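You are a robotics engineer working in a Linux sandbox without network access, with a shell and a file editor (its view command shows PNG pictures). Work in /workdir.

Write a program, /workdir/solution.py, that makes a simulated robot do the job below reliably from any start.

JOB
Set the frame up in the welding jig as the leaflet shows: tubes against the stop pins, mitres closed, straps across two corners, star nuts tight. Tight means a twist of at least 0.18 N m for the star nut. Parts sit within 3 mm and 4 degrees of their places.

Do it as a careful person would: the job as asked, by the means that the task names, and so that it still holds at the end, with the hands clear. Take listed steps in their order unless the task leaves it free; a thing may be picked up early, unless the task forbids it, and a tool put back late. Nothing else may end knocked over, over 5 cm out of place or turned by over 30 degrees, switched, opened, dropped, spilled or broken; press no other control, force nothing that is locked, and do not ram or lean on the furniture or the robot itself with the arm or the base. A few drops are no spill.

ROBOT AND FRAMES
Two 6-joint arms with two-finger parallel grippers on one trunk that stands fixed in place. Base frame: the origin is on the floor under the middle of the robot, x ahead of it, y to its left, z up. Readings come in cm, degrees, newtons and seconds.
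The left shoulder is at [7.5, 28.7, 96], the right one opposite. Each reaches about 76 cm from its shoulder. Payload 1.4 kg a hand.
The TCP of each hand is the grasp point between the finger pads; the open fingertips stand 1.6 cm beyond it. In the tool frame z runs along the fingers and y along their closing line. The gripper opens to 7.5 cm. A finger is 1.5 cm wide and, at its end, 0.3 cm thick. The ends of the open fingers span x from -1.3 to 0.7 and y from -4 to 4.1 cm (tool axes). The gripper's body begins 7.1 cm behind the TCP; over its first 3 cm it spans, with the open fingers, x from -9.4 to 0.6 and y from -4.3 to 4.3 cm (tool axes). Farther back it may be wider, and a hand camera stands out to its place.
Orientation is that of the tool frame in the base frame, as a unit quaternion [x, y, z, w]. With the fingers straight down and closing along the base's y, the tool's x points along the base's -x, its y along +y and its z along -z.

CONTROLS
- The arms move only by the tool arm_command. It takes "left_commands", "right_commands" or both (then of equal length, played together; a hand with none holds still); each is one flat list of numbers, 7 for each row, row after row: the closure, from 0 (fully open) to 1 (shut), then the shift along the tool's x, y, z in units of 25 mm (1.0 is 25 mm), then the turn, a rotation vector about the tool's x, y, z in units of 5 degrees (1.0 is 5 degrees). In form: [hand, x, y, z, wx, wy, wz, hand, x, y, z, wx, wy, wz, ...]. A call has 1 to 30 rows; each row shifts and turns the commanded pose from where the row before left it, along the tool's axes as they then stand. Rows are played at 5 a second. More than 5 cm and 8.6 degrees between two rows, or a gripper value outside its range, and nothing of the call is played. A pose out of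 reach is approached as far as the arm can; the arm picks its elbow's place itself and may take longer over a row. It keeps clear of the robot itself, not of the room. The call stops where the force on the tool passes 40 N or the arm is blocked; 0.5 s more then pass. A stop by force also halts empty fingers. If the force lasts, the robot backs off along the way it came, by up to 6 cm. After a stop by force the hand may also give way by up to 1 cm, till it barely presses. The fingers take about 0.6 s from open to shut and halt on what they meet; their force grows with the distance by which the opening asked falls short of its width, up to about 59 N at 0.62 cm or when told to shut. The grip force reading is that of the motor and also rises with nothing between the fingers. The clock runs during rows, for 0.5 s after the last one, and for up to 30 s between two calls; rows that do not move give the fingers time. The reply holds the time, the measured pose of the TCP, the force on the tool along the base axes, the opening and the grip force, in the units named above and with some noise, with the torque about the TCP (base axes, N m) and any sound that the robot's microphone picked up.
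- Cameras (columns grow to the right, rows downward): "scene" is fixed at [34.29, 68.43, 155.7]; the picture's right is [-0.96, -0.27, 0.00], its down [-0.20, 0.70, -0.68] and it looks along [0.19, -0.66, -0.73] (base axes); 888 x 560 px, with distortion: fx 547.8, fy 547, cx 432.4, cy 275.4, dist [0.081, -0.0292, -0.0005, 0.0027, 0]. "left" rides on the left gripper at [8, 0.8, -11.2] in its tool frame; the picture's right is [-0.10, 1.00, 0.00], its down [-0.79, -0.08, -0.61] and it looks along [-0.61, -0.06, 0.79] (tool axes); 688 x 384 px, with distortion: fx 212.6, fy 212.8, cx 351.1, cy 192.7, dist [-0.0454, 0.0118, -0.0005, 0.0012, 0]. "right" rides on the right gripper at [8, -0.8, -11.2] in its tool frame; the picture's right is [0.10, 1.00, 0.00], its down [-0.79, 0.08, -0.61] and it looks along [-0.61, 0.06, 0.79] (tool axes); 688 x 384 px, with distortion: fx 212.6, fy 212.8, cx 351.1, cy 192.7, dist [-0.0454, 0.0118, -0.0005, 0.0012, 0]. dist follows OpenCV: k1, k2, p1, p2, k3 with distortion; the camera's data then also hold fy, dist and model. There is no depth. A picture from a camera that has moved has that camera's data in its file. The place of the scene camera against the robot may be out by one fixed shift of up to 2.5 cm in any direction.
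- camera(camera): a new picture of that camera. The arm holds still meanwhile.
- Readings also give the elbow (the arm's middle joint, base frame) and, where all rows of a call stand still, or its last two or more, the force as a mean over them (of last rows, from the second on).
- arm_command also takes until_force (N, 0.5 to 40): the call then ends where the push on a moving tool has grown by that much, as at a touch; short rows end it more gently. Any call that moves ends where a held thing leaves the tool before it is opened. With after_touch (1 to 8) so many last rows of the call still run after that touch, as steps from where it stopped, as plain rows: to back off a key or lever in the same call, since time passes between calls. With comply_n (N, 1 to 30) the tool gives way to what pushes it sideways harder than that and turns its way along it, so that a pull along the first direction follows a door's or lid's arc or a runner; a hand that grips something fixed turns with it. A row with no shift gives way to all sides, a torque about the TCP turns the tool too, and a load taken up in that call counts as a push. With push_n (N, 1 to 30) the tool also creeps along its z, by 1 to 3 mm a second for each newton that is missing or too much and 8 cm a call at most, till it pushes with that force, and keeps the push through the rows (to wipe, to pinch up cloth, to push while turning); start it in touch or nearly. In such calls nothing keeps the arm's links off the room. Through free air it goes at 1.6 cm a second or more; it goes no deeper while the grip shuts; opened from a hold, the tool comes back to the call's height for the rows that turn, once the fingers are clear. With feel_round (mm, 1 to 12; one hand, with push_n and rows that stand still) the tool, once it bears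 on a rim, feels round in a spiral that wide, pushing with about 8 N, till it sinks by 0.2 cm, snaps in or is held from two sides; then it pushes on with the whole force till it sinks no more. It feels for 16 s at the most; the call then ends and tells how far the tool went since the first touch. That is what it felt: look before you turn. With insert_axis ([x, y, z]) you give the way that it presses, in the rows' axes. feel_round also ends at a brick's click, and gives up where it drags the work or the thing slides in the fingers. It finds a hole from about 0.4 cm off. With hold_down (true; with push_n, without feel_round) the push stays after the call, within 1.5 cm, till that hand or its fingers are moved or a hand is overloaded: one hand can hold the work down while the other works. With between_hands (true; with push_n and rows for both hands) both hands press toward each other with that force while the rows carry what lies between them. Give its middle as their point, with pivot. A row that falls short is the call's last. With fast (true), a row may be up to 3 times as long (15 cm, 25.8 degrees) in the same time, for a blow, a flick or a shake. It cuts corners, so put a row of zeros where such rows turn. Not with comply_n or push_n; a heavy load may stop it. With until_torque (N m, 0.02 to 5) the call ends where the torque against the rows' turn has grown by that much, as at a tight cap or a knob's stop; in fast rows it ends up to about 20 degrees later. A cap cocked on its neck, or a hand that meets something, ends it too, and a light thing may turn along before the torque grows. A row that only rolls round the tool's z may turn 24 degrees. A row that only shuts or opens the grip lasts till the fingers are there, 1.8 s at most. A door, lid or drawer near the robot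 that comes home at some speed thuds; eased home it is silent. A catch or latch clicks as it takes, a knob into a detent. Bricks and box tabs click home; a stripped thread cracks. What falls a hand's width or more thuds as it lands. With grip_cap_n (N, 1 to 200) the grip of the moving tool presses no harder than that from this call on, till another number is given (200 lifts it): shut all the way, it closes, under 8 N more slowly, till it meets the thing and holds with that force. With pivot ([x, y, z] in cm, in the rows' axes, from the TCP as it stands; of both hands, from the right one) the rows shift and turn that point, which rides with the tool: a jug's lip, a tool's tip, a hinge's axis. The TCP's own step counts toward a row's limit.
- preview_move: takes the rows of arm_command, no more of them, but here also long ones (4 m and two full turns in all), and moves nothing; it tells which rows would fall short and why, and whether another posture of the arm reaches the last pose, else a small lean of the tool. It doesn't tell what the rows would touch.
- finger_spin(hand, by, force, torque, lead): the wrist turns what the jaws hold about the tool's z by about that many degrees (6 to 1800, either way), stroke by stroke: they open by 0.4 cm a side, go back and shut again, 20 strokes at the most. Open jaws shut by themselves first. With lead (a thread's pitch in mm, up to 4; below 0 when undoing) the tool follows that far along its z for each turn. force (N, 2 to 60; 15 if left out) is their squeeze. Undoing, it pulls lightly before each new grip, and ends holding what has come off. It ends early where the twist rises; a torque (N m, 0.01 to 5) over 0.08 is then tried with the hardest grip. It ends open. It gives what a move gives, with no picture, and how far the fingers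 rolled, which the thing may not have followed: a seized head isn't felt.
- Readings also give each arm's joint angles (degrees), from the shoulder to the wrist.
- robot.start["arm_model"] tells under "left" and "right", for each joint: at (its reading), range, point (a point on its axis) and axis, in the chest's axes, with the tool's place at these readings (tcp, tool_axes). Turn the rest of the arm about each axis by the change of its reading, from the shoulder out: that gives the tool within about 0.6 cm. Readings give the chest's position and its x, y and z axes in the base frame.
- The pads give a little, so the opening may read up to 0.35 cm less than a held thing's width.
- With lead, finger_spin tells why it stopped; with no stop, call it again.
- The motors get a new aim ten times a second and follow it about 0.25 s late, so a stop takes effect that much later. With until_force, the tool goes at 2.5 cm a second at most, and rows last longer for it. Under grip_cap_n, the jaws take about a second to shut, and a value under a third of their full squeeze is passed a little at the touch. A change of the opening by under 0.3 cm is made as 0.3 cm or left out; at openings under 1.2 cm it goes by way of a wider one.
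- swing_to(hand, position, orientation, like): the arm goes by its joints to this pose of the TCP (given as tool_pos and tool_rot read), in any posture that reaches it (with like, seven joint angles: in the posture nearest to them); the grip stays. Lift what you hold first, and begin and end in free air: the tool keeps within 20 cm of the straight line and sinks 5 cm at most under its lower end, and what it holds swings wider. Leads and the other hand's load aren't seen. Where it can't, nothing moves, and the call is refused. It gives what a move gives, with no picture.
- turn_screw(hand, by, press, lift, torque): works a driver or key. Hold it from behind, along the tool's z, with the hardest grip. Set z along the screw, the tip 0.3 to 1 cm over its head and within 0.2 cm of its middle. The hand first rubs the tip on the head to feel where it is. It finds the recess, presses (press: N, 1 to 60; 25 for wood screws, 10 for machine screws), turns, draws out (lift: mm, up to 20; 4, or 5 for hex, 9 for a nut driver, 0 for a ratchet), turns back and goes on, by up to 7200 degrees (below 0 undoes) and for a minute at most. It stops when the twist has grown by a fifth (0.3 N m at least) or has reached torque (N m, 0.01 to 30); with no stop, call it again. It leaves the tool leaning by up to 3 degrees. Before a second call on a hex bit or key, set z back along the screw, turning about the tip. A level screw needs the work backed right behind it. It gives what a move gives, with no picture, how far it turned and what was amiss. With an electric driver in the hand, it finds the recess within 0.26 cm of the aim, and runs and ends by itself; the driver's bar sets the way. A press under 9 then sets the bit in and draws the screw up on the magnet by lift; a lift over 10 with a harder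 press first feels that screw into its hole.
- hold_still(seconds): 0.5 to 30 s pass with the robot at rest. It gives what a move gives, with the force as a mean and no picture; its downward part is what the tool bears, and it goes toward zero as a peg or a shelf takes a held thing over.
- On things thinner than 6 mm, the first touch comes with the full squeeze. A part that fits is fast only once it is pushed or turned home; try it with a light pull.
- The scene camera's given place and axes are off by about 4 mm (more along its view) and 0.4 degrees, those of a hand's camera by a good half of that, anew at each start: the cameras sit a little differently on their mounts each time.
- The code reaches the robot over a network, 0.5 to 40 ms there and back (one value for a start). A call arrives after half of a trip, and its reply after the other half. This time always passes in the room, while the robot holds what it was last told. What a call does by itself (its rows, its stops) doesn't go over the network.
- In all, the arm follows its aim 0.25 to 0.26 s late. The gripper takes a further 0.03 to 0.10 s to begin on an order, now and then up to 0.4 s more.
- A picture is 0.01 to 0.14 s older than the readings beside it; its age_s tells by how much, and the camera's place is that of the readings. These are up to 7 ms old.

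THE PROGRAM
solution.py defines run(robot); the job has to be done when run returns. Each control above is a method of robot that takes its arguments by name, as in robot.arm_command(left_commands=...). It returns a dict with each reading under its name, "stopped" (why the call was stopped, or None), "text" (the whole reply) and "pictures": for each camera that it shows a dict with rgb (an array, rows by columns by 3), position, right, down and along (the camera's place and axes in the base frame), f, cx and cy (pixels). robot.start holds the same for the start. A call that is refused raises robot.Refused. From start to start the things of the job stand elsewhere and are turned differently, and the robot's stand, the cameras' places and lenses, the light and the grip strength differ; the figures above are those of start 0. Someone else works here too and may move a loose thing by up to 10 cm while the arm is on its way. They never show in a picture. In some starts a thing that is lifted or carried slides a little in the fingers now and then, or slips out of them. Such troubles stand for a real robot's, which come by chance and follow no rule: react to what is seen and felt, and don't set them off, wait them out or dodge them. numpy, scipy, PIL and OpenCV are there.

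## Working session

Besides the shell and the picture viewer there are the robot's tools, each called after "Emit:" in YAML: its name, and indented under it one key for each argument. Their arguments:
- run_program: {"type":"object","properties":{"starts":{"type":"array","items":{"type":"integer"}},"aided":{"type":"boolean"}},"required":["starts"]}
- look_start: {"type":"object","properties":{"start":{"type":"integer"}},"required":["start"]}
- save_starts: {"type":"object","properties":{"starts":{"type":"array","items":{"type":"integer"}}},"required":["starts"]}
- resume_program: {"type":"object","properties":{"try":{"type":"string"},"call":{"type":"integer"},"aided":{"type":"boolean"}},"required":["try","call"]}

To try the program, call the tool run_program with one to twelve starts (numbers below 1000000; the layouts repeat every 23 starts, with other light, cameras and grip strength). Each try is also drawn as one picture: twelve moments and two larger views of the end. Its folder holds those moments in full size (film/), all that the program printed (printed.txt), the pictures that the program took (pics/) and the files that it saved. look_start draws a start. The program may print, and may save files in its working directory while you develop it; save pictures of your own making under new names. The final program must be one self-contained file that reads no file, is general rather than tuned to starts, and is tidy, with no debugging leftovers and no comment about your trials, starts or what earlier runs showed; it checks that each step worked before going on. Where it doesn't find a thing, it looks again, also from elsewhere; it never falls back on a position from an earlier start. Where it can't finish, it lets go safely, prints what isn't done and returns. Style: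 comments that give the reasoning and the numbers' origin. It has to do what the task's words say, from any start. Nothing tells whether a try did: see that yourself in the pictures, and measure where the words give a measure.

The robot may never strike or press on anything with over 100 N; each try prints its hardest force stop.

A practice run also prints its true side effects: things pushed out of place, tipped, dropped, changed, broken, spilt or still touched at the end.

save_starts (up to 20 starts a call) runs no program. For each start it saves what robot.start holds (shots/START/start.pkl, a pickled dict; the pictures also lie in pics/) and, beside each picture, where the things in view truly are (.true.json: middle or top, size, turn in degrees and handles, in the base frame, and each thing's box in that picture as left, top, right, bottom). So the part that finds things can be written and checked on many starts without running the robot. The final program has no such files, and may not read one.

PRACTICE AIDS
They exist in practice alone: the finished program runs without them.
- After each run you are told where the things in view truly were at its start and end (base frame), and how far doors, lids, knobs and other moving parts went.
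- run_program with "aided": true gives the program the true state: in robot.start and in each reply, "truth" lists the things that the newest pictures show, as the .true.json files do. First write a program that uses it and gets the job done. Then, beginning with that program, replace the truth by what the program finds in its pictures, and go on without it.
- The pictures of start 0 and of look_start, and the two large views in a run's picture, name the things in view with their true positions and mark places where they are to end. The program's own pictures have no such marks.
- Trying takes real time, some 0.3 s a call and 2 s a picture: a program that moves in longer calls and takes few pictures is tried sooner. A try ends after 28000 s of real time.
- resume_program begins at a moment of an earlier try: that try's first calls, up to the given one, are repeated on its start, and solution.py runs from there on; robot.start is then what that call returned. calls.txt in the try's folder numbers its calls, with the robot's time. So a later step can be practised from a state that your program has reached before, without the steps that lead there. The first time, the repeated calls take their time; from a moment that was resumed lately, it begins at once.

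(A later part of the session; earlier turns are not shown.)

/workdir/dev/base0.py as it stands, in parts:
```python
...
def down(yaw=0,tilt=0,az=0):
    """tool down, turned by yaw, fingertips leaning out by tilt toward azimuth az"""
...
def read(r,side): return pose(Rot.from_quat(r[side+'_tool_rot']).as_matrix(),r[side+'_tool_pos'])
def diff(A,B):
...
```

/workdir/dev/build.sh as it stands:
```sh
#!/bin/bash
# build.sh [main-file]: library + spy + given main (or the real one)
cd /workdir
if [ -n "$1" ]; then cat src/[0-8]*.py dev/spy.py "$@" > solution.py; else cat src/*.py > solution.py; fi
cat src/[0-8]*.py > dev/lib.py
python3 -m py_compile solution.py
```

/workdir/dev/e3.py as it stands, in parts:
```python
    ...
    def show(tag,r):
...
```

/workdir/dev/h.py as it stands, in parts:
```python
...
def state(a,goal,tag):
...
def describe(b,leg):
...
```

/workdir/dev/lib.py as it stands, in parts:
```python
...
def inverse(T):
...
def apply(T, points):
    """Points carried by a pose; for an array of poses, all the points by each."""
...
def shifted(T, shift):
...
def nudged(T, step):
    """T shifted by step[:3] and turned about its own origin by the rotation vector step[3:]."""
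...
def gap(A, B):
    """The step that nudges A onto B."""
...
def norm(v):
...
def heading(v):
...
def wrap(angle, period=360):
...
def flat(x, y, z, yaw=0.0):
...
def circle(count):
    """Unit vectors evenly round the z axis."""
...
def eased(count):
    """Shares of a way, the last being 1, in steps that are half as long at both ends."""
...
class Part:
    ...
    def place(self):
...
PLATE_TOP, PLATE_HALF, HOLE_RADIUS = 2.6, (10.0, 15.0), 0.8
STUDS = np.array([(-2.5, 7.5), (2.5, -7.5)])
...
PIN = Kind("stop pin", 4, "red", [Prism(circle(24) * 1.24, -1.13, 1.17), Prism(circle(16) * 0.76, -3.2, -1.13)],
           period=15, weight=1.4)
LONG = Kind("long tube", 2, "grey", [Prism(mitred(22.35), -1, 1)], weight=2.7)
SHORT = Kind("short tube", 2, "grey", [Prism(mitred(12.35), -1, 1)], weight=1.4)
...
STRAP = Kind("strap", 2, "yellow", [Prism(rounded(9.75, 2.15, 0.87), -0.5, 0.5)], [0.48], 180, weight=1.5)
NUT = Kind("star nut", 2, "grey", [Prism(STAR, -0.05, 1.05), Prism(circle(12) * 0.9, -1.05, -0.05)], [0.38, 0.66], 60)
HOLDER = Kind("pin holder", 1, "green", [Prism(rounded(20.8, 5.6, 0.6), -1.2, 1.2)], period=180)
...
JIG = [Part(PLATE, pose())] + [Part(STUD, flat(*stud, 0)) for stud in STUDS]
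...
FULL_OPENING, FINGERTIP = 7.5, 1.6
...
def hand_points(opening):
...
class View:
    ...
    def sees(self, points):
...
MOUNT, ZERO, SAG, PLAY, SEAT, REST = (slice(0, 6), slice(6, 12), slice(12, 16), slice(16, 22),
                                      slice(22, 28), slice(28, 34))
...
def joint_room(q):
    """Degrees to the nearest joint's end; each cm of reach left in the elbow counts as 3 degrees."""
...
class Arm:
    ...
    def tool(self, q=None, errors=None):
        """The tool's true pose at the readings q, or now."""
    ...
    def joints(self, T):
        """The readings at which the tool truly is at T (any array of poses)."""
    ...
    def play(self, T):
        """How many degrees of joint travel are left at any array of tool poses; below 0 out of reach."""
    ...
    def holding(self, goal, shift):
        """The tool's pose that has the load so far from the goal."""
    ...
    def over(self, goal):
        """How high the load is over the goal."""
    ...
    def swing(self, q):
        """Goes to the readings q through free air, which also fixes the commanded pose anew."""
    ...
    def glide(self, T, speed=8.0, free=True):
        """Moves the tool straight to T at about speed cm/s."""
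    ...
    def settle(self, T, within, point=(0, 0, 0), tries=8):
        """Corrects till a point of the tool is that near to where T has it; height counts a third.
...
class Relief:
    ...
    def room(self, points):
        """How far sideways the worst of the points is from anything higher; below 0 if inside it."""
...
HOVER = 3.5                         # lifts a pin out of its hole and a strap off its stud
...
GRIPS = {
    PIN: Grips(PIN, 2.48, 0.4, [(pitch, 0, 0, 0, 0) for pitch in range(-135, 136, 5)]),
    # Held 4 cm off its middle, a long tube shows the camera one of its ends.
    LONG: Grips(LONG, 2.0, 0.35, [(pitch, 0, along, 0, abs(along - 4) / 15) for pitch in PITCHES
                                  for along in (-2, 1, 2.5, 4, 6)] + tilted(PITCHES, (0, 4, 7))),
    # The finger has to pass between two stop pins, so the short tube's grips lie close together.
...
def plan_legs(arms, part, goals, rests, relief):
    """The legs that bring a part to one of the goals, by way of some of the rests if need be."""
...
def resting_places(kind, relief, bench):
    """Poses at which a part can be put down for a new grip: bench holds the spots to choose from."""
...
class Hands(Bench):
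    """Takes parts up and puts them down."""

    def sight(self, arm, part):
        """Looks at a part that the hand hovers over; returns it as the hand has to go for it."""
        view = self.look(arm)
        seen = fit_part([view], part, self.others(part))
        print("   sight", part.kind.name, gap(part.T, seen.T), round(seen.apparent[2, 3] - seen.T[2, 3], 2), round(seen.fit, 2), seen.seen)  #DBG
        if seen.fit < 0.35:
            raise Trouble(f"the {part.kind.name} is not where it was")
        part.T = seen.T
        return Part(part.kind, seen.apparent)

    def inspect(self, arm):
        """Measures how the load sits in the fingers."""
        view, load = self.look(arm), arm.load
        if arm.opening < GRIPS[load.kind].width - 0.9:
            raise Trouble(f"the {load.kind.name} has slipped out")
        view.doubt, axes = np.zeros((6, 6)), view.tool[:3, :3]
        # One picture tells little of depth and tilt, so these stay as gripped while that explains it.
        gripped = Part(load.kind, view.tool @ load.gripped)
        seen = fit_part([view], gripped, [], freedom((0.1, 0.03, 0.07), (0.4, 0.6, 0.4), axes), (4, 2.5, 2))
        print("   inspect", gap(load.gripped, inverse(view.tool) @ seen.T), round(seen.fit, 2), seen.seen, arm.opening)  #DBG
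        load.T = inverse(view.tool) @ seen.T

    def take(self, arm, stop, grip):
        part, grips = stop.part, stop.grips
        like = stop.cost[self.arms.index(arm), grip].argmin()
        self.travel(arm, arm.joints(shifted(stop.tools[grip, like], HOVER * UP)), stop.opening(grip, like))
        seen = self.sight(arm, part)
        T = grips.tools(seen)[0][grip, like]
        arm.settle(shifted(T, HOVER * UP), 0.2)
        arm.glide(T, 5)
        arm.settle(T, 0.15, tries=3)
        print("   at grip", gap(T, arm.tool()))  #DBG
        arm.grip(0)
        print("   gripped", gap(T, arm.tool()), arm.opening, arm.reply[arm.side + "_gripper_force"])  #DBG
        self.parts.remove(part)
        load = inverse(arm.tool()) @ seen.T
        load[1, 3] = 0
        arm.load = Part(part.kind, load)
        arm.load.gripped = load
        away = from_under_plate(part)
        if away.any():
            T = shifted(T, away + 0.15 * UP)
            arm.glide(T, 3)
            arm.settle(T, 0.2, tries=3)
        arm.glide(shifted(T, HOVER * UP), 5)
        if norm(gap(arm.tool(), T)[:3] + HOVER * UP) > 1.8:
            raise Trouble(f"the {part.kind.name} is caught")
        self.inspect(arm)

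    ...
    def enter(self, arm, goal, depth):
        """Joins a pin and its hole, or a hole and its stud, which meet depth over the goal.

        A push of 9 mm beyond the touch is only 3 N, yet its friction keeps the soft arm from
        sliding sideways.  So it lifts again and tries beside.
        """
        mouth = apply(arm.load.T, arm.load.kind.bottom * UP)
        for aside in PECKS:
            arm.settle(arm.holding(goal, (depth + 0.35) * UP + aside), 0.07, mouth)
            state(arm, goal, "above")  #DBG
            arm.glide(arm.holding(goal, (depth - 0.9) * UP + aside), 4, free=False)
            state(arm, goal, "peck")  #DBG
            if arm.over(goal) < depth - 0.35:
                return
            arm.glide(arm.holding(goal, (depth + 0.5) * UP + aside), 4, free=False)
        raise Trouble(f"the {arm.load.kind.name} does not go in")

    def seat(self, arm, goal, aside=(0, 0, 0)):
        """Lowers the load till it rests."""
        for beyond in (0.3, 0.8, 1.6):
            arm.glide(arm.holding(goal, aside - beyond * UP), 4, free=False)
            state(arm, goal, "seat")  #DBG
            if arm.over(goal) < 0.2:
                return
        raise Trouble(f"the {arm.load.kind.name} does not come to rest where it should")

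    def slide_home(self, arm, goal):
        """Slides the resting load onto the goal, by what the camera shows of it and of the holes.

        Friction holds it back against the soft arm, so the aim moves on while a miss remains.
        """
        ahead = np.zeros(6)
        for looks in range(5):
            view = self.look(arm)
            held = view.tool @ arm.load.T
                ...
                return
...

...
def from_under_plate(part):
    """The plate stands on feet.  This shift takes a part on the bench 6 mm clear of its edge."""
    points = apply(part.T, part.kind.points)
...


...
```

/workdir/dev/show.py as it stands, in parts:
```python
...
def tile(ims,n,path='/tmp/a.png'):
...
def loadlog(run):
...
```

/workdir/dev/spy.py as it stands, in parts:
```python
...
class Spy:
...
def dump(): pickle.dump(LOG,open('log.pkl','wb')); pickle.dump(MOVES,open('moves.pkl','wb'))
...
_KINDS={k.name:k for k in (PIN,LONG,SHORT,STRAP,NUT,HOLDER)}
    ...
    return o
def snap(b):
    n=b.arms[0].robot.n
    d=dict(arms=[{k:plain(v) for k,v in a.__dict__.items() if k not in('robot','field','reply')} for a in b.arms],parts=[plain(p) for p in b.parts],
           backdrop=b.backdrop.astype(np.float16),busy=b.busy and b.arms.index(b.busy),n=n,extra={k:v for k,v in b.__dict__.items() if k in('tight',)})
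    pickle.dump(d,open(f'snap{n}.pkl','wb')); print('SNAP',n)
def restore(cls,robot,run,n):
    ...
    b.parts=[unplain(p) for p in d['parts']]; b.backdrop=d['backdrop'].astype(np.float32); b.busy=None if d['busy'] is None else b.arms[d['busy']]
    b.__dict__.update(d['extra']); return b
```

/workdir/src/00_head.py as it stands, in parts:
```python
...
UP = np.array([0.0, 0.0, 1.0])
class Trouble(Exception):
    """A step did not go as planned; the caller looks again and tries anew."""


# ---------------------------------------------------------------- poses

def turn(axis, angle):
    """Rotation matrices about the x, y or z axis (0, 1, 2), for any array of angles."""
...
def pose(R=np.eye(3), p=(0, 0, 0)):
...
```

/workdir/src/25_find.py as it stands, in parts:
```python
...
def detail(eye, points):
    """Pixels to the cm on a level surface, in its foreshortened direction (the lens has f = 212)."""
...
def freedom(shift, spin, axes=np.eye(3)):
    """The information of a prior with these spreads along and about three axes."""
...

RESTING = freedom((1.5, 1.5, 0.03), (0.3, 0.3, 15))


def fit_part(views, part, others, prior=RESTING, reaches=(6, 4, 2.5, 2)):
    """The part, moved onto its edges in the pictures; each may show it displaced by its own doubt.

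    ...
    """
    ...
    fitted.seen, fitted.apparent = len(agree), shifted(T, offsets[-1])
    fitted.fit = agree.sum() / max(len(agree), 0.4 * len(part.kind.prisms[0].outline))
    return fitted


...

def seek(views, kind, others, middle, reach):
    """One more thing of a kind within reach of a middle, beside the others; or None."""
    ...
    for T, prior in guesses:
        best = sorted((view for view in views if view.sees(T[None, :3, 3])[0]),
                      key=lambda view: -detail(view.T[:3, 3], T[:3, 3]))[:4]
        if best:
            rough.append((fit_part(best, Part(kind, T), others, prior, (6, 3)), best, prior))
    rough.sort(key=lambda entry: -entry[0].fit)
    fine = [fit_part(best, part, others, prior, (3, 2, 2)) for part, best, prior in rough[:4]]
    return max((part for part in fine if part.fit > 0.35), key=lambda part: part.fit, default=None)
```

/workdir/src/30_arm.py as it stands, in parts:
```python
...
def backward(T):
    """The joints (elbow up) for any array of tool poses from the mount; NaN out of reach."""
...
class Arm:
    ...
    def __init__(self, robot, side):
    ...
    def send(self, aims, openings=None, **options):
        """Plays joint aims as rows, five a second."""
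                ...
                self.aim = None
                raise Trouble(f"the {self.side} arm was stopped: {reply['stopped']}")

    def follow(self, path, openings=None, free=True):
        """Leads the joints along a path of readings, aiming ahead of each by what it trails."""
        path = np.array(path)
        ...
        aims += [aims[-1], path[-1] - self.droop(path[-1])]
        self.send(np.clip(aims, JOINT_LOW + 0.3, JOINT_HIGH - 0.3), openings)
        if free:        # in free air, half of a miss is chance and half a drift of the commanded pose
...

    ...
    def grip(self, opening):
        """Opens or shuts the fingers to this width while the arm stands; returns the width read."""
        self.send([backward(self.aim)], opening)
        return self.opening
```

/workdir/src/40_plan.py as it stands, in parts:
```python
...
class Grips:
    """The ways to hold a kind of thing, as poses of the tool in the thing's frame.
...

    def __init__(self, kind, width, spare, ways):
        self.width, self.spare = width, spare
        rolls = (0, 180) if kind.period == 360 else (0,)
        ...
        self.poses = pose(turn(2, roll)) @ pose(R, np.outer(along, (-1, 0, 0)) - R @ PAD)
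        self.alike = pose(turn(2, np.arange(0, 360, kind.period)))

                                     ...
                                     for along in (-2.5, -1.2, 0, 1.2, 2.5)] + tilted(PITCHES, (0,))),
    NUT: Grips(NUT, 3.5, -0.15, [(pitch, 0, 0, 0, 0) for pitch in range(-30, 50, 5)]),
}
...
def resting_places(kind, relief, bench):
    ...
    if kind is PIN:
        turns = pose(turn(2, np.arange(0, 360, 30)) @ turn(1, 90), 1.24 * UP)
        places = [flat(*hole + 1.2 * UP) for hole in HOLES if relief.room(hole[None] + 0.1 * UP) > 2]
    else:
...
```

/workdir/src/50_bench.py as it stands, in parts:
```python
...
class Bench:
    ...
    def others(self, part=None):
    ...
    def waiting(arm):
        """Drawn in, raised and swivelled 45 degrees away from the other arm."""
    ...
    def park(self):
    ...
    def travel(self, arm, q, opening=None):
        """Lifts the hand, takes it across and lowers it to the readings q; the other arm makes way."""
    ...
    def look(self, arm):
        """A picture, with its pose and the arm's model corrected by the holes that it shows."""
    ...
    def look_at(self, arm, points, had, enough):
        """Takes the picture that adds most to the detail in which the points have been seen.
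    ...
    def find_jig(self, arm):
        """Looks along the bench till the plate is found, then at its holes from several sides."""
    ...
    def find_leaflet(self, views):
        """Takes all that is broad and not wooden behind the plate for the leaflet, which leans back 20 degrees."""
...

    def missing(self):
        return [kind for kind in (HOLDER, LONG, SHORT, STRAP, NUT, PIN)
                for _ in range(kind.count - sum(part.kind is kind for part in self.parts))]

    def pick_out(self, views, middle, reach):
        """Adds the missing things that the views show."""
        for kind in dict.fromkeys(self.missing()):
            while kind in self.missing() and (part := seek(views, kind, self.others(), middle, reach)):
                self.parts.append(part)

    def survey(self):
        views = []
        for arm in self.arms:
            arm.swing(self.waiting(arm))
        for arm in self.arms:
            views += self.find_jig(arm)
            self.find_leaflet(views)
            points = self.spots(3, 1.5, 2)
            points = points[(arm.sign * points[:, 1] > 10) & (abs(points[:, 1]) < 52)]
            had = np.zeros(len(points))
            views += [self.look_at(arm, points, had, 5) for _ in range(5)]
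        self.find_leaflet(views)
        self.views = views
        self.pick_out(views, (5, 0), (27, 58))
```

```bash
cd /workdir; python3 - <<'E'
p='src/30_arm.py'; s=open(p).read()
s=s.replace('''    def follow(self, path, openings=None, free=True):
        """Leads the joints along a path of readings, aiming ahead of each by what it trails."""''','''    def follow(self, path, openings=None, free=True, **options):
        """Leads the joints along a path of readings, aiming ahead of each by what it trails."""''')
s=s.replace("JOINT_HIGH - 0.3), openings)","JOINT_HIGH - 0.3), openings, **options)")
s=s.replace('''        self.send([backward(self.aim)], opening)
''','''        self.send([self.q if self.aim is None else backward(self.aim)], opening)
''')
s=s.replace('''                raise Trouble(f"the {self.side} arm was stopped: {reply['stopped']}")''','''                raise Stopped(f"the {self.side} arm was {reply['stopped']}")''')
open(p,'w').write(s)

p='src/00_head.py'; s=open(p).read()
s=s.replace('''    """A step did not go as planned; the caller looks again and tries anew."""
''','''    """A step did not go as planned; the caller looks again and tries anew."""


class Stopped(Trouble):
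    """The robot ended a move early."""
''')
s=s.rstrip('\n')+'\n'
open(p,'w').write(s)

p='src/40_plan.py'; s=open(p).read()
s=s.replace('''    def __init__(self, kind, width, spare, ways):
        self.width, self.spare = width, spare''','''    def __init__(self, kind, width, spare, ways, period=None):
        self.width, self.spare = width, spare''')
s=s.replace("np.arange(0, 360, kind.period)))","np.arange(0, 360, period or kind.period)))")
s=s.replace('''    NUT: Grips(NUT, 3.5, -0.15, [(pitch, 0, 0, 0, 0) for pitch in range(-30, 50, 5)]),''','''    # The pads bridge the star's notches, so it is gripped like a disc.
    NUT: Grips(NUT, 3.75, -0.3, [(pitch, 0, 0, 0, 0) for pitch in range(-40, 55, 5)], period=6),''')
s=s.replace('''        turns = pose(turn(2, np.arange(0, 360, 30)) @ turn(1, 90), 1.24 * UP)
''','''        turns = pose(turn(2, np.arange(0, 360, 30)) @ turn(1, 90), 1.24 * UP)
''')
s=s.rstrip('\n')+'\n'
open(p,'w').write(s)

p='src/25_find.py'; s=open(p).read()
s=s.replace('''    fitted.fit = agree.sum() / max(len(agree), 0.4 * len(part.kind.prisms[0].outline))
''','''    fitted.share = agree.sum() / max(len(agree), 0.4 * len(part.kind.prisms[0].outline))
    # A tube that lies shifted along itself still has its long edges in place, but not its ends.
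    sideways = np.vstack(J)[:, :3] @ T[:3, :2]
    found, shown = ((sideways.T * weights) @ sideways + 20 * np.eye(2) for weights in (agree, 1))
    fitted.worst = np.linalg.eigvals(np.linalg.solve(shown, found)).real.min()
    fitted.fit = min(fitted.share, fitted.worst + 0.15)
''')
open(p,'w').write(s)
E
cat > dev/w1.py <<'E'
from show import *
import sys
L=loadlog(sys.argv[1])
for v in L:
    out=[]
    for p in v.parts:
        if p.kind is HOLDER or not v.sees(p.place[None])[0] or detail(v.T[:3,3],p.place)<5: continue
        oth=JIG+[o for o in v.parts if o is not p]+([v.load] if v.load else [])
        f=fit_part([v],p,oth); out.append(f"{p.kind.name.split()[0][:3]} d{detail(v.T[:3,3],p.place):.0f} n{f.seen} {f.share:.2f}/{f.worst:.2f}")
    if out: print(v.n,' | '.join(out))
E
dev/build.sh dev/h.py dev/n3.py; cd dev; python3 w1.py 029_start11 | cut -c1-260
```

```text
52 sta d10 n60 0.67/0.55 | sto d9 n51 0.80/0.75
58 sta d10 n60 0.66/0.55
60 lon d5 n94 0.95/0.88
69 lon d5 n94 0.93/0.81 | sto d8 n51 0.77/0.78
71 sto d8 n67 0.77/0.72
79 sho d8 n52 0.95/0.89 | sto d5 n0 0.00/1.00
89 sho d8 n52 0.93/0.88 | sto d5 n47 0.75/0.71 | sto d8 n51 0.82/0.79
91 sto d6 n70 0.60/0.56
110 sto d6 n51 0.64/0.65
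113 sto d8 n68 0.74/0.71
119 str d5 n33 0.64/0.53
159 str d10 n28 0.80/0.77 | sto d8 n51 0.78/0.76
163 lon d8 n87 0.94/0.94 | sho d10 n54 0.93/0.94
169 lon d8 n90 0.92/0.68
172 lon d5 n94 0.92/0.88 | sto d9 n28 0.80/0.68 | sto d11 n50 0.60/0.49 | sto d13 n49 0.81/0.79 | sto d6 n52 0.83/0.75
177 sto d13 n50 0.69/0.61 | sto d16 n49 0.82/0.78 | sto d5 n41 0.80/0.70
180 lon d5 n94 0.94/0.90 | sto d14 n48 0.74/0.69 | sto d16 n49 0.77/0.73 | sto d5 n35 0.85/0.77
184 lon d5 n94 0.91/0.81 | sto d12 n47 0.82/0.78 | sto d13 n49 0.74/0.68 | sto d6 n52 0.82/0.74 | sho d10 n54 0.79/0.78
186 lon d8 n88 0.94/0.93
192 lon d5 n71 0.95/0.88
194 sto d12 n38 0.75/0.68
200 sto d15 n50 0.75/0.69
203 sto d15 n50 0.75/0.69
207 sto d12 n49 0.76/0.68 | lon d8 n89 0.90/0.91
210 lon d6 n94 0.86/0.61
218 sto d16 n30 0.82/0.75 | sto d11 n42 0.68/0.65 | sto d6 n33 0.71/0.73 | sho d12 n51 0.88/0.86
222 sto d18 n51 0.75/0.66 | sto d10 n51 0.58/0.49 | sho d11 n48 0.87/0.85
227 sto d18 n50 0.80/0.71 | sto d10 n51 0.62/0.51 | sho d11 n48 0.77/0.34
230 sto d18 n50 0.82/0.72 | sto d10 n51 0.61/0.50 | sho d11 n48 0.77/0.41
234 sto d16 n37 0.86/0.84 | sto d11 n46 0.73/0.71 | sto d6 n32 0.74/0.75 | sho d12 n49 0.86/0.76 | lon d5 n94 0.92/0.77
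237 sho d9 n54 0.95/0.94
245 str d10 n39 0.91/0.78 | str d6 n64 0.87/0.76 | sto d6 n51 0.70/0.67 | sto d12 n50 0.83/0.78 | lon d9 n93 0.89/0.89 | lon d6 n67 0.88/0.42
249 str d11 n33 0.87/0.73 | str d6 n64 0.82/0.73 | sto d16 n50 0.84/0.84 | lon d9 n79 0.90/0.89 | lon d5 n70 0.84/0.56
254 str d11 n34 0.85/0.76 | str d5 n64 0.82/0.74 | sto d6 n24 0.71/0.66 | sto d16 n49 0.84/0.82 | lon d10 n81 0.83/0.43 | lon d5 n69 0.86/0.63
259 str d11 n34 0.86/0.74 | str d6 n64 0.81/0.73 | sto d16 n49 0.77/0.75 | lon d10 n80 0.90/0.89 | lon d5 n69 0.84/0.58
263 str d10 n37 0.89/0.67 | str d6 n64 0.87/0.77 | sto d6 n51 0.74/0.75 | sto d13 n49 0.81/0.77 | lon d9 n93 0.88/0.89 | lon d6 n74 0.80/0.48 | sho d9 n54 0.86/0.86
266 str d11 n56 0.85/0.69 | str d9 n56 0.84/0.79 | sta d5 n60 0.54/0.49 | sto d12 n39 0.77/0.74
276 str d9 n56 0.84/0.78 | sta d6 n60 0.53/0.46 | sto d11 n42 0.75/0.70
279 sto d7 n0 0.00/1.00 | sto d8 n25 0.79/0.72 | sto d11 n50 0.77/0.71 | sho d8 n15 0.66/0.93 | lon d12 n60 0.90/0.90 | lon d7 n74 0.91/0.89 | sho d7 n30 0.89/0.86
284 sto d7 n22 0.66/0.62 | sto d13 n50 0.83/0.81 | sho d9 n14 0.59/0.89 | lon d14 n56 0.83/0.83 | lon d7 n68 0.91/0.90 | sho d7 n23 0.90/0.89
288 sto d7 n38 0.71/0.64 | sto d8 n22 0.79/0.61 | sto d11 n50 0.75/0.69 | sho d8 n26 0.77/0.70 | lon d11 n59 0.85/0.84 | lon d7 n72 0.91/0.91 | sho d7 n28 0.90/0.88 | str d10 n61 0.81/0.79
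291 str d10 n64 0.85/0.82 | sta d5 n34 0.53/0.52
297 sta d5 n59 0.46/0.46
300 sto d5 n42 0.72/0.69 | sto d11 n47 0.83/0.82 | lon d8 n81 0.83/0.83 | sho d11 n47 0.79/0.77 | str d5 n58 0.86/0.85
306 sto d12 n46 0.81/0.78 | lon d8 n81 0.82/0.82 | sho d14 n48 0.83/0.81
310 sto d5 n42 0.79/0.74 | sto d11 n47 0.84/0.84 | lon d8 n81 0.83/0.83 | sho d11 n48 0.74/0.72 | str d5 n58 0.85/0.84 | str d10 n61 0.68/0.64
```

```bash
cd /workdir; python3 - <<'E'
p='src/50_bench.py'; s=open(p).read()
i=s.index("    def missing(self):")
s=s[:i]+'''    def missing(self):
        return [kind for kind in (HOLDER, LONG, SHORT, STRAP, NUT, PIN)
                for _ in range(kind.count - sum(part.kind is kind for part in self.parts))]

    def pick_out(self, views, middle, reach):
        """Adds the missing things that the views show."""
        for kind in dict.fromkeys(self.missing()):
            while kind in self.missing() and (part := seek(views, kind, self.others(), middle, reach)):
                self.parts.append(part)

    def review(self, views):
        """Measures anew the things that the views show well, and forgets those that are gone."""
        for part in list(self.parts):
            sharp = [view for view in finest(views, part.place) if detail(view.T[:3, 3], part.place) > 5]
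            seen = sharp and fit_part(sharp, part, self.others(part))
            if seen and seen.seen > len(part.kind.prisms[0].outline):
                print("   review", part.kind.name, part.place, gap(part.T, seen.T), round(seen.fit, 2), seen.seen)  #DBG
                if seen.fit > FOUND:
                    part.T = seen.T
                else:
                    self.parts.remove(part)

    def look_over(self, points, count, enough):
        """So many pictures of the points, each point by the arm whose shoulder is nearer."""
        nearer = np.argmin([norm(points - arm.base[:3, 3]) for arm in self.arms], 0)
        views = []
        for arm in sorted(self.arms, key=lambda arm: arm is not self.busy):
            own = points[nearer == self.arms.index(arm)]
            had = np.zeros(len(own))
            views += [self.look_at(arm, own, had, enough) for _ in range(round(count * len(own) / len(points)))]
        return [view for view in views if view]

    def search(self, place):
        """Looks round a place, then farther and farther, till nothing is missing."""
        spots, views = self.spots(2, 1.5, 2), []
        for reach, count in ((13, 3), (13, 3), (26, 6), (130, 14)):
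            near = spots[norm(spots[:, :2] - place[:2]) < reach]
            if len(near):
                views += self.look_over(near, count, 7)
                self.review(views)
                self.pick_out(views, (near.max(0) + near.min(0))[:2] / 2, np.ptp(near, axis=0)[:2] / 2 + 12)
                if not self.missing():
                    return

    def survey(self):
        """Finds the jig with both arms, and all that lies on the bench."""
        views = []
        for arm in self.arms:
            arm.swing(self.waiting(arm))
        for arm in self.arms:
            views += self.find_jig(arm)
            self.find_leaflet(views)
            points = self.spots(3, 1.5, 2)
            points = points[(arm.sign * points[:, 1] > 10) & (abs(points[:, 1]) < 52)]
            had = np.zeros(len(points))
            views += [self.look_at(arm, points, had, 5) for _ in range(5)]
        self.find_leaflet(views)
        self.pick_out(views, (5, 0), (27, 58))
        if self.missing():
            self.pick_out(views + self.look_over(self.spots(3, 1.5, 2), 12, 7), (5, 0), (27, 58))
'''
open(p,'w').write(s)

p='src/25_find.py'; s=open(p).read()
s=s.replace('''        best = sorted((view for view in views if view.sees(T[None, :3, 3])[0]),
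                      key=lambda view: -detail(view.T[:3, 3], T[:3, 3]))[:4]
        if best:
''','''        if best := finest(views, T[:3, 3]):
''')
s=s.replace("if part.fit > 0.35)","if part.fit > FOUND)")
s=s.replace('''def seek(views''','''def finest(views, place):
    """The four views that show a place in most detail."""
    return sorted((view for view in views if view.sees(place[None])[0]), key=lambda view: -detail(view.T[:3, 3], place))[:4]


def seek(views''')
s=s.replace('''RESTING = freedom(''','''FOUND = 0.38            # a thing that is there has a fit of 0.45 to 0.95
RESTING = freedom(''')
open(p,'w').write(s)
E
cat > src/60_hands.py <<'E'


# ---------------------------------------------------------------- taking and putting

# Where to try for a hole next: the aim itself a few times, as each try lands about 1 mm
# off at random, then rings round it.
PECKS = np.vstack([np.zeros((3, 3)), 0.12 * circle(6), np.zeros((1, 3)), 0.24 * circle(8)])
# The aim leads a sliding part by so much at most, which presses with some 2 N.
PUSH = np.array([0.7, 0.7, 0, 0, 0, 2.0])


def from_under_plate(part):
    """The plate stands on feet.  This shift takes a part on the bench 6 mm clear of its edge."""
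    points = apply(part.T, part.kind.points)
    if points[:, 2].min() < PLATE_TOP - 1:
        for shift in np.linspace(0, 4, 21)[:, None, None] * circle(8):
            clear = (abs(points + shift[:, None])[..., :2] - PLATE_HALF).max(-1).min(-1)
            if clear.max() > 0.6:
                return shift[clear.argmax()]
    return np.zeros(3)


def offset(part, goal):
    """How far the worst corner of a part is from its place at the goal; a round part may be turned."""
    if part.kind in (PIN, NUT):
        return norm(apply(part.T, (0 * UP, UP)) - apply(goal, (0 * UP, UP))).max()
    corners = part.kind.prisms[0].corners
    return norm(apply(part.T, corners) - apply(goal @ GRIPS[part.kind].alike, corners)).max(-1).min()


class Hands(Bench):
    """Takes parts up and puts them down."""

    def sight(self, arm, part):
        """Looks at a part that the hand hovers over; returns it as the hand has to go for it."""
        view = self.look(arm)
        seen = fit_part([view], part, self.others(part))
        print("   sight", part.kind.name, gap(part.T, seen.T), round(seen.apparent[2, 3] - seen.T[2, 3], 2), round(seen.share, 2), round(seen.worst, 2), seen.seen)  #DBG
        if seen.fit < FOUND:
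            self.parts.remove(part)
            raise Trouble(f"the {part.kind.name} is not where it should be")
        part.T = seen.T
        return Part(part.kind, seen.apparent)

    def check_hold(self, arm):
        if abs(arm.opening - GRIPS[arm.load.kind].width) > 0.45:
            raise Trouble(f"the fingers stand {arm.opening} cm apart, which does not fit a {arm.load.kind.name}")

    def inspect(self, arm):
        """Measures how the load sits in the fingers."""
        view, load = self.look(arm), arm.load
        self.check_hold(arm)
        view.doubt, axes = np.zeros((6, 6)), view.tool[:3, :3]
        # One picture tells little of depth and tilt, so these stay as gripped while that explains it.
        gripped = Part(load.kind, view.tool @ load.gripped)
        seen = fit_part([view], gripped, [], freedom((0.1, 0.03, 0.07), (0.4, 0.6, 0.4), axes), (4, 2.5, 2))
        print("   inspect", gap(load.gripped, inverse(view.tool) @ seen.T), round(seen.share, 2), round(seen.worst, 2), seen.seen, arm.opening)  #DBG
        load.T = inverse(view.tool) @ seen.T

    def grasp(self, arm, stop, grip):
        """Goes to a resting part and shuts the fingers on it."""
        part, grips = stop.part, stop.grips
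        like = stop.cost[self.arms.index(arm), grip].argmin()
        self.travel(arm, arm.joints(shifted(stop.tools[grip, like], HOVER * UP)), stop.opening(grip, like))
        seen = self.sight(arm, part)
        T = grips.tools(seen)[0][grip, like]
        arm.settle(shifted(T, HOVER * UP), 0.2)
        arm.glide(T, 5)
        arm.settle(T, 0.15, tries=3)
        print("   at grip", gap(T, arm.tool()))  #DBG
        if arm.tool()[2, 3] - T[2, 3] > 0.5:
            raise Trouble(f"the fingers do not get down beside the {part.kind.name}")
        arm.grip(0)
        print("   gripped", gap(T, arm.tool()), arm.opening, arm.reply[arm.side + "_gripper_force"])  #DBG
        self.parts.remove(part)
        load = inverse(arm.tool()) @ seen.T
        load[1, 3] = 0
        arm.load = Part(part.kind, load)
        arm.load.gripped, arm.load.lifted = load, False
        self.check_hold(arm)

    def lift(self, arm):
        T = arm.tool()
        away = from_under_plate(Part(arm.load.kind, T @ arm.load.T))
        if away.any():
            T = shifted(T, away + 0.15 * UP)
            arm.glide(T, 3)
            arm.settle(T, 0.2, tries=3)
        T = shifted(T, HOVER * UP)
        arm.glide(T, 5, free=False)
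        print("   lifted", gap(T, arm.tool()))  #DBG
        if T[2, 3] - arm.tool()[2, 3] > 1.8:
            raise Trouble(f"the {arm.load.kind.name} is caught")
        arm.load.lifted = True
        self.inspect(arm)

    def bring(self, arm, goal, aside=0):
        """Carries the load to just over a goal."""
        self.travel(arm, arm.joints(arm.holding(goal, HOVER * UP + aside)))
        self.inspect(arm)

    def enter(self, arm, goal, depth):
        """Joins a pin and its hole, or a hole and its stud, which meet depth over the goal.

        A push of 9 mm beyond the touch is only 3 N, yet its friction keeps the soft arm from
        sliding sideways.  So it lifts again and tries beside.
        """
        mouth = apply(arm.load.T, arm.load.kind.bottom * UP)
        for tried, aside in enumerate(PECKS):
            arm.settle(arm.holding(goal, (depth + 0.35) * UP + aside), 0.07, mouth)
            state(arm, goal, "above")  #DBG
            arm.glide(arm.holding(goal, (depth - 0.9) * UP + aside), 4, free=False)
            state(arm, goal, "peck")  #DBG
            if arm.over(goal) < depth - 0.4:
                return
            arm.glide(arm.holding(goal, (depth + 0.6) * UP + aside), 4, free=False)
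            if tried % 3 == 1:
                self.inspect(arm)
        raise Trouble(f"the {arm.load.kind.name} does not go in")

    def lower(self, arm, goal, aside=0):
        """Brings the load down past its neighbours to just over the goal."""
        arm.settle(arm.holding(goal, aside + 2.6 * UP), 0.12)
        arm.glide(arm.holding(goal, aside + 0.4 * UP), 4)
        state(arm, goal, "low")  #DBG

    def seat(self, arm, goal, aside=0):
        """Lowers the load till it rests."""
        for beyond in (0.3, 0.8, 1.6, 2.6):
            arm.glide(arm.holding(goal, aside - beyond * UP), 4, free=False)
            state(arm, goal, "seat")  #DBG
            if arm.over(goal) < 0.2:
                arm.load.lifted = False
                return
        raise Trouble(f"the {arm.load.kind.name} does not come to rest where it should")

    def slide_home(self, arm, goal):
        """Slides the resting load onto the goal, by what the camera shows of it and of the holes.

        Friction holds it back against the soft arm, so the aim moves on while a miss remains.
        """
        ahead = np.zeros(6)
        for looks in range(5):
            view = self.look(arm)
            held = view.tool @ arm.load.T
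            resting = Part(arm.load.kind, flat(*held[:2, 3], goal[2, 3], heading(held[:3, 0])))
            seen = fit_part([view], resting, self.others(), freedom((0.15, 0.15, 0.03), (0.3, 0.3, 0.7)))
            print("   slide", gap(goal, held), gap(goal, seen.T), round(seen.fit, 2), seen.seen, ahead)  #DBG
            within = 0.1 + 0.02 * looks
            if offset(seen, goal) < within:
                return
            arm.load.T = inverse(view.tool) @ seen.T
            for _ in range(4):
                arm.glide(arm.holding(nudged(goal, ahead), 0), 3, free=False)
                held = Part(seen.kind, arm.tool() @ arm.load.T)
                if offset(held, goal) < within:
                    break
                ahead = np.clip(ahead + 0.7 * gap(held.T, goal) * (1, 1, 0, 0, 0, 1), -PUSH, PUSH)

    def let_go(self, arm, opening):
        """Takes the spring out of the arm, opens the fingers and rises."""
        arm.load = None
        arm.follow([arm.q], free=False)
        arm.grip(opening)
        self.rise(arm)

    def rise(self, arm):
        """Straight up by the hover's height, or as much of it as the joints allow."""
        ways = shifted(np.array([arm.tool()] * 8), np.linspace(0, HOVER, 8)[:, None] * UP)
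        arm.glide(ways[np.cumprod(joint_room(arm.joints(ways[1:])) > 0.5).sum()], 5)

    def release(self, arm, goal, opening):
        """Lets go of the load at its goal and measures where it lies."""
        held = arm.tool() @ arm.load.T
        part = Part(arm.load.kind, pose(goal[:3, :3], (*held[:2, 3], goal[2, 3])))
        self.let_go(arm, opening)
        self.parts.append(part)
        self.sight(arm, part)

    def lay_down(self, arm):
        """Puts a load that cannot go where it should on the nearest free spot of the bench."""
        load, relief = arm.load, self.relief()
        places = np.array([T for T in resting_places(load.kind, relief, self.spots(4, 0, 5)) if not in_plate(T)])
        goals = (places[:, None] @ GRIPS[load.kind].alike).reshape(-1, 4, 4)
        tools = goals @ inverse(load.T)
        good = np.flatnonzero((tools[:, 2, 2] < -0.4) & (np.minimum(arm.play(tools), arm.play(shifted(tools, HOVER * UP))) > 5))
        opening = arm.opening + 1.2
        for k in good[np.argsort(norm(tools[good] - arm.tool())[:, :3].sum(1) - 20 * -tools[good, 2, 2])]:
            if relief.room(apply(tools[k], hand_points(opening))) > 0.5:
                self.rise(arm)
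                self.bring(arm, goals[k])
                self.lower(arm, goals[k])
                self.seat(arm, goals[k])
                return self.release(arm, goals[k], opening)
        raise Trouble(f"there is no spot to put the {load.kind.name} down")


def in_plate(T):
    """Whether a pin with this pose stands in one of the plate's holes."""
    return T[2, 2] > 0.9 and (abs(T[:2, 3]) < PLATE_HALF).all()
E
cat > src/70_job.py <<'E'


# ---------------------------------------------------------------- the job

class Place:
    """Where a part belongs.

    A part with a depth is joined to a hole or stud so high over its pose.  A tube comes down
    aside of its pose, clear of the pins and of the tubes before it, and then slides home.
    """

    def __init__(self, name, kind, T, depth=None, aside=(0, 0, 0)):
        self.name, self.kind, self.T, self.depth, self.aside = name, kind, T, depth, np.array(aside)
        self.corrections, self.tight = 0, False


# A nut slips 9 mm down its stud before the thread takes, and is then six turns off the strap.
NUT_SEATED, NUT_STARTED, THREAD_PITCH = PLATE_TOP + 4.02, PLATE_TOP + 4.78, 0.125
TWIST = 0.35            # N m; as the stop comes late the nut gets about 0.6, well over the 0.18 asked
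STROKE = 170            # degrees that fit into one call


def leaflet_steps():
    """The places to fill, step by step.  The tubes are 2 cm square and the pins' heads 2.5 cm thick."""
    tube, strap = PLATE_TOP + 1, PLATE_TOP + 2.5
    return [
        [Place(f"stop pin at ({x}, {y})", PIN, flat(x, y, PLATE_TOP + 1.2), 2.0)
         for x, y in ((2.5, 12.5), (-2.5, 12.5), (-7.5, 7.5), (-7.5, -7.5))],
        [Place("left tube", SHORT, flat(0, 10.25, tube), aside=(0, -0.3, 0))],
        [Place("near tube", LONG, flat(-5.25, 0, tube, 90), aside=(0.25, -0.6, 0))],
        [Place("far tube", LONG, flat(5.25, 0, tube, -90), aside=(0.2, -0.3, 0))],
        [Place("right tube", SHORT, flat(0, -10.25, tube, 180), aside=(0, -0.35, 0))],
        [Place(f"{side} strap", STRAP, flat(*stud, strap, 45), 2.7) for side, stud in zip(("left", "right"), STUDS)],
        [Place(f"{side} star nut", NUT, flat(*stud, NUT_STARTED), 0.95) for side, stud in zip(("left", "right"), STUDS)],
    ]


class Job(Hands):
    """Works through the leaflet's steps, always going by what was last seen."""

    def __init__(self, robot):
        super().__init__(robot)
        self.steps = leaflet_steps()
        self.places = sum(self.steps, [])
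        self.checked = None             # the kind of part before which the jig was last looked over
        self.troubles = 0

    def occupant(self, place):
        """The part that is at a place, or so near that it need not be lifted again."""
        for part in self.parts:
            if part.kind is place.kind:
                if offset(part, place.T) < (0.3 if part.kind is PIN else 1.0):
                    return part

    def filled(self, place):
        """Parts are asked to be within 3 mm; half of that is aimed at, with more allowed after each try."""
        part = self.occupant(place)
        return bool(part) and (part.kind in (PIN, NUT) or offset(part, place.T) < 0.17 + 0.05 * place.corrections)

    # ---- placing

    def plan(self, places):
        """The first leg of the cheapest way to fill one of the places, and the place if that leg ends there."""
        kind, best = places[0].kind, (np.inf, None, None)
        taken = [self.occupant(place) for place in self.places]
        if any(self.occupant(place) for place in places):
            places = [place for place in places if self.occupant(place)][:1]
            parts = [self.occupant(places[0])]
        else:
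            parts = [part for part in self.parts if part.kind is kind and part not in taken]
        for part in parts:
            relief = self.relief(part)
            cost, legs = plan_legs(self.arms, part, [place.T for place in places],
                                   lambda: resting_places(kind, relief, self.spots(6, 0, 5)), relief)
            if legs and cost < best[0]:
                best = cost, legs[0], next((place for place in places if place.T is legs[0][3].part.T), None)
        if best[1] is None:
            raise Trouble(f"no way was found to bring a {kind.name} to its place")
        return best[1:]

    def carry(self, leg, place):
        """Takes a part from one stop to the next, which is a place in the jig or only a rest."""
        start, which, grip, end = leg
        arm, like = self.arms[which], end.cost[which, grip].argmin()
        lies_near = place and self.occupant(place) is start.part
        self.grasp(arm, start, grip)
        goals = end.part.T @ end.grips.alike
        goal = goals[np.argmax(((end.tools[grip, like] @ arm.load.T)[:3, :3] * goals[:, :3, :3]).sum((1, 2)))]
        aside = place.aside if place else 0
        if lies_near:
            place.corrections += 1
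        else:
            self.lift(arm)
            self.bring(arm, goal, aside)
            depth = place.depth if place else 2.0 * (arm.load.kind is PIN and in_plate(goal))
            self.enter(arm, goal, depth) if depth else self.lower(arm, goal, aside)
            self.seat(arm, goal, aside)
        if place and place.kind not in (PIN, NUT):
            self.slide_home(arm, goal)
        self.release(arm, goal, end.opening(grip, like))

    # ---- tightening

    def longest_stroke(self, nut):
        """An arm, and the tool's poses 5 degrees apart for its longest clockwise stroke on the seated nut.

        Where upright fingers are out of reach, leaning ones go round the stud's axis.
        """
        grips, relief = GRIPS[NUT], self.relief(nut)
        T = grips.tools(Part(NUT, flat(*nut.place[:2], NUT_SEATED)))[0]
        T = np.tile(T[:, ::-1], (1, 2, 1, 1))
        step, strokes = 720 / T.shape[1], []
        roomy = np.array([relief.room(apply(row, hand_points(grips.width + 1.8))) > 0.3 for row in T])
        for arm in self.arms:
            good = roomy & (arm.play(T) > 3) & (arm.play(shifted(T, HOVER * UP)) > 1)
            joined = good[:, 1:] & good[:, :-1] & (abs(np.diff(arm.joints(T), axis=1)).max(-1) < 2.5 * step)
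            for poses, row in zip(T, joined):
                for run, in ndimage.find_objects(ndimage.label(row)[0]):
                    spare = max(run.stop - run.start - int(STROKE / step), 0)
                    first, last = run.start + spare // 2, run.stop - (spare + 1) // 2
                    lean = np.degrees(np.arccos(-poses[0, 2, 2]))
                    strokes.append(((last - first) * step - lean + spare / 10, arm, poses[first], (last - first) * step))
        if not strokes:
            raise Trouble("no hand can turn the nut")
        return max(strokes, key=lambda stroke: stroke[0])[1:]

    def nut_height(self, arm, nut):
        """Measures how far a nut on its stud still is over the strap."""
        view = self.look(arm)
        guesses = [Part(NUT, flat(*nut.place[:2], nut.place[2], yaw)) for yaw in (0, 20, 40)]
        seen = max((fit_part([view], guess, self.others(nut), ON_STUD) for guess in guesses), key=lambda part: part.share)
        print("   nut", seen.place, round(seen.place[2] - NUT_SEATED, 2), round(seen.share, 2))  #DBG
        if seen.share < FOUND - 0.1:
            self.parts.remove(nut)
            raise Trouble("the nut is not on its stud")
        nut.T = seen.T
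        return seen.place[2] - NUT_SEATED

    def tighten(self, place):
        """Runs a nut down stroke by stroke till it resists."""
        nut = self.occupant(place)
        axis = pose(p=(*place.T[:2, 3], 0))
        nut.T[:2, 3] = axis[:2, 3]
        arm, start, arc = self.longest_stroke(nut)
        print("   stroke", arm.side, arc, np.degrees(np.arccos(-start[2, 2])))  #DBG
        opening = GRIPS[NUT].width + 1.8

        def hand(turned, height):
            return shifted(axis @ pose(turn(2, -turned)) @ inverse(axis) @ start, np.multiply.outer(height, UP))

        self.travel(arm, arm.joints(hand(0, HOVER)), opening)
        height = self.nut_height(arm, nut)
        arm.settle(hand(0, HOVER), 0.2)
        arm.glide(hand(0, height), 5)
        ahead, back = arc * eased(int(arc / 6.4) + 1), arc * (1 - eased(int(arc / 6.4) + 1))
        for _ in range(int(9 * 360 / arc)):
            arm.settle(hand(0, height), 0.25, tries=2)
            arm.grip(0)
            if abs(arm.opening - GRIPS[NUT].width) > 0.45:
                raise Trouble("the fingers do not close on the nut")
            height = max(height - THREAD_PITCH * arc / 360, 0)
            try:
                # The aim sinks 2 mm more than the thread does, which presses lightly for it to take.
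                arm.follow(arm.joints(hand(ahead, height - 0.2)), free=False, until_torque=TWIST)
                turned = arc
            except Stopped as stop:
                turned = wrap(heading(start[:3, 1]) - heading(arm.tool()[:3, 1]))
                print("   ", stop, turned, height)  #DBG
                if self.resists(arm, hand, turned):
                    self.let_go(arm, opening)
                    place.tight = self.nut_height(arm, nut) < 0.25
                    if not place.tight:
                        raise Trouble("the nut resists before it is down on the strap")
                    return
            print("   turned", gap(hand(turned, height), arm.tool()), np.array(arm.reply[arm.side + "_ft_torque"]))  #DBG
            arm.grip(opening)
            arm.follow(arm.joints(hand(back[back < turned + 1], height)))
        raise Trouble("the nut does not get tight")

    def resists(self, arm, hand, turned):
        """Whether the gripped nut stands a steady twist, as the motors' torque shows it."""
        height = arm.tool()[2, 3] - hand(turned, 0)[2, 3]
        for ahead in (3, 5, 7):
            arm.send([arm.joints(hand(turned + ahead, height))] * 4)
            twist = arm.reply[arm.side + "_ft_torque"][2]
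            print("   resists", ahead, twist, gap(hand(turned, height), arm.tool()))  #DBG
            if twist > 0.45:
                return True
        return False

    # ---- the whole

    def check_jig(self):
        """Measures all that is in the jig once more, from three sides."""
        self.review(self.look_over(np.array([place.T[:3, 3] for place in self.places]), 3, 10))

    def advance(self):
        """Does the next thing that is to be done; says whether there was one."""
        for step in self.steps:
            if places := [place for place in step if not self.filled(place)]:
                kind = places[0].kind
                if kind in (STRAP, NUT) and self.checked is not kind:
                    self.checked = kind
                    self.check_jig()
                elif kind in self.missing():
                    self.search(np.zeros(3))
                    if kind in self.missing():
                        raise Trouble(f"a {kind.name} was not found")
                else:
                    self.carry(*self.plan(places))
                return True
        for place in self.steps[-1]:
            if not place.tight:
                self.tighten(place)
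                return True
        return False

    def recover(self):
        """Gets the hand empty and clear, then looks what has become of the things near it."""
        arm = self.busy
        if arm is None:
            return
        place, load = arm.tool()[:3, 3], arm.load
        if load and load.lifted and arm.opening > GRIPS[load.kind].width - 0.45:
            self.lay_down(arm)
        else:
            self.let_go(arm, min(max(arm.opening, arm.asked, GRIPS[load.kind].width if load else 0) + 0.8, FULL_OPENING))
        self.search(place)

    def work(self):
        self.survey()
        upset = False
        for _ in range(80):             # an untroubled job takes 16 to 25 rounds
            try:
                if upset:
                    self.recover()
                    upset = False
                if not self.advance():
                    break
            except Trouble as trouble:
                print("Trouble:", trouble)
                upset, self.troubles = True, self.troubles + 1
                if self.troubles > 14:
                    break
        self.park()

    def left_undone(self):
        return [place.name for place in self.places if not self.filled(place) or place.kind is NUT and not place.tight]
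E
cat > src/90_run.py <<'E'


def run(robot):
    job = Job(robot)
    job.work()
    undone = job.left_undone()
    print("Not done: " + ", ".join(undone) if undone else "The frame is set up and both nuts are tight.")
E
python3 - <<'E'
p='/workdir/src/25_find.py'; s=open(p).read()
s=s.replace('''RESTING = freedom((1.5, 1.5, 0.03), (0.3, 0.3, 15))
''','''RESTING = freedom((1.5, 1.5, 0.03), (0.3, 0.3, 15))
ON_STUD = freedom((0.03, 0.03, 0.6), (0.3, 0.3, 15))
''')
open(p,'w').write(s)
p='/workdir/dev/spy.py'; s=open(p).read()
s=s.replace("extra={k:v for k,v in b.__dict__.items() if k in('tight',)})","extra={k:v for k,v in b.__dict__.items() if k in('troubles',)},places=[(p.corrections,p.tight) for p in getattr(b,'places',[])],checked=getattr(b,'checked',None) and b.checked.name)")
s=s.replace("    b.__dict__.update(d['extra']); return b","""    b.__dict__.update(d['extra'])
    for p,(c,t) in zip(getattr(b,'places',[]),d.get('places',[])): p.corrections,p.tight=c,t
    b.checked=_KINDS.get(d.get('checked')); return b""")
open(p,'w').write(s)
E
cat > dev/j.py <<'E'
CHAT=False
def plate_in_base(b):
    p=(b.arms[0].mount@inverse(nudged(b.arms[0].base,b.arms[0].errors[MOUNT])))[:3,3]
    return np.array([41+5*round((p[0]-41)/5),0.5+5*round((p[1]-0.5)/5),74])
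_TN={'stop pin':'red stop pin','long tube':'long mitred tube','short tube':'short mitred tube','strap':'corner strap','star nut':'star nut','pin holder':'stop pin holder'}
def true_of(b,p,tr):
    c=[t for t in tr if t['name']==_TN[p.kind.name]]
    if not c: return ''
    o=plate_in_base(b); t=min(c,key=lambda t:norm(t['centre']-o-p.place)); mid=apply(p.T,(0,0,-1.0 if p.kind is PIN else 0))
    return f"true-belief {t['centre']-o-mid} tilt {t['tilt']} vs {np.degrees(np.arccos(np.clip(p.T[2,2],-1,1))):.0f}"+(f" yaw {wrap(t['yaw']-heading(p.T[:3,0]),180):.1f}" if p.kind not in(PIN,NUT) else '')
def wrapm(cls,name,before=None,after=None):
    f=getattr(cls,name)
    def g(self,*a,**k):
        if before: before(self,*a,**k)
        r=f(self,*a,**k)
        if after: after(self,*a,**k)
        return r
    setattr(cls,name,g)
def clock(b): return f"[{b.arms[0].robot.n} {b.arms[0].robot.reply['clock']:.0f}s cpu{time.process_time():.0f}]"
wrapm(Job,'carry',lambda b,leg,place:print('LEG',clock(b),describe(b,leg),place and place.name))
wrapm(Job,'advance',lambda b:hasattr(b.arms[0].robot,'reply') and snap(b))
wrapm(Job,'recover',lambda b:(print('RECOVER',clock(b)),snap(b)))
wrapm(Job,'tighten',lambda b,p:print('TIGHTEN',clock(b)))
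wrapm(Job,'pick_out',None,lambda b,*a:print('   picked out; missing',[k.name for k in b.missing()],clock(b)))
wrapm(Job,'survey',None,lambda b:print('   parts',[(p.kind.name[:6],p.place.round(0).tolist(),round(float(p.fit),2)) for p in b.parts]))
wrapm(Job,'inspect',None,lambda b,a:a.robot.truth and print('      ',true_of(b,Part(a.load.kind,a.tool()@a.load.T),a.robot.truth)))
def finish(b):
    print('END',clock(b),'troubles',b.troubles,'undone',b.left_undone())
def run(robot):
    b=Job(Spy(robot))
    try: b.work(); finish(b)
    finally: dump()
E
cat > dev/jr.py <<'E'
def run(robot):
    b=restore(Job,robot,RUN,CALL); b.arms[0].robot.reply=robot.start; b.survey=(b.recover if RECOVER else lambda:None)
    try: b.work(); finish(b)
    finally: dump()
E
cat > dev/res.sh <<'E'
#!/bin/bash
# res.sh RUN CALL [recover]
cd /workdir; echo "RUN,CALL,RECOVER='$1',$2,${3:-0}" > /tmp/rc.py; dev/build.sh dev/h.py dev/j.py /tmp/rc.py dev/jr.py
E
chmod +x dev/res.sh; sed -i 's/^def snap(b):/def snap(b):/; s/; print(.SNAP.,n)//' dev/spy.py; dev/res.sh 029_start11 310
```

```text
(no output)
```

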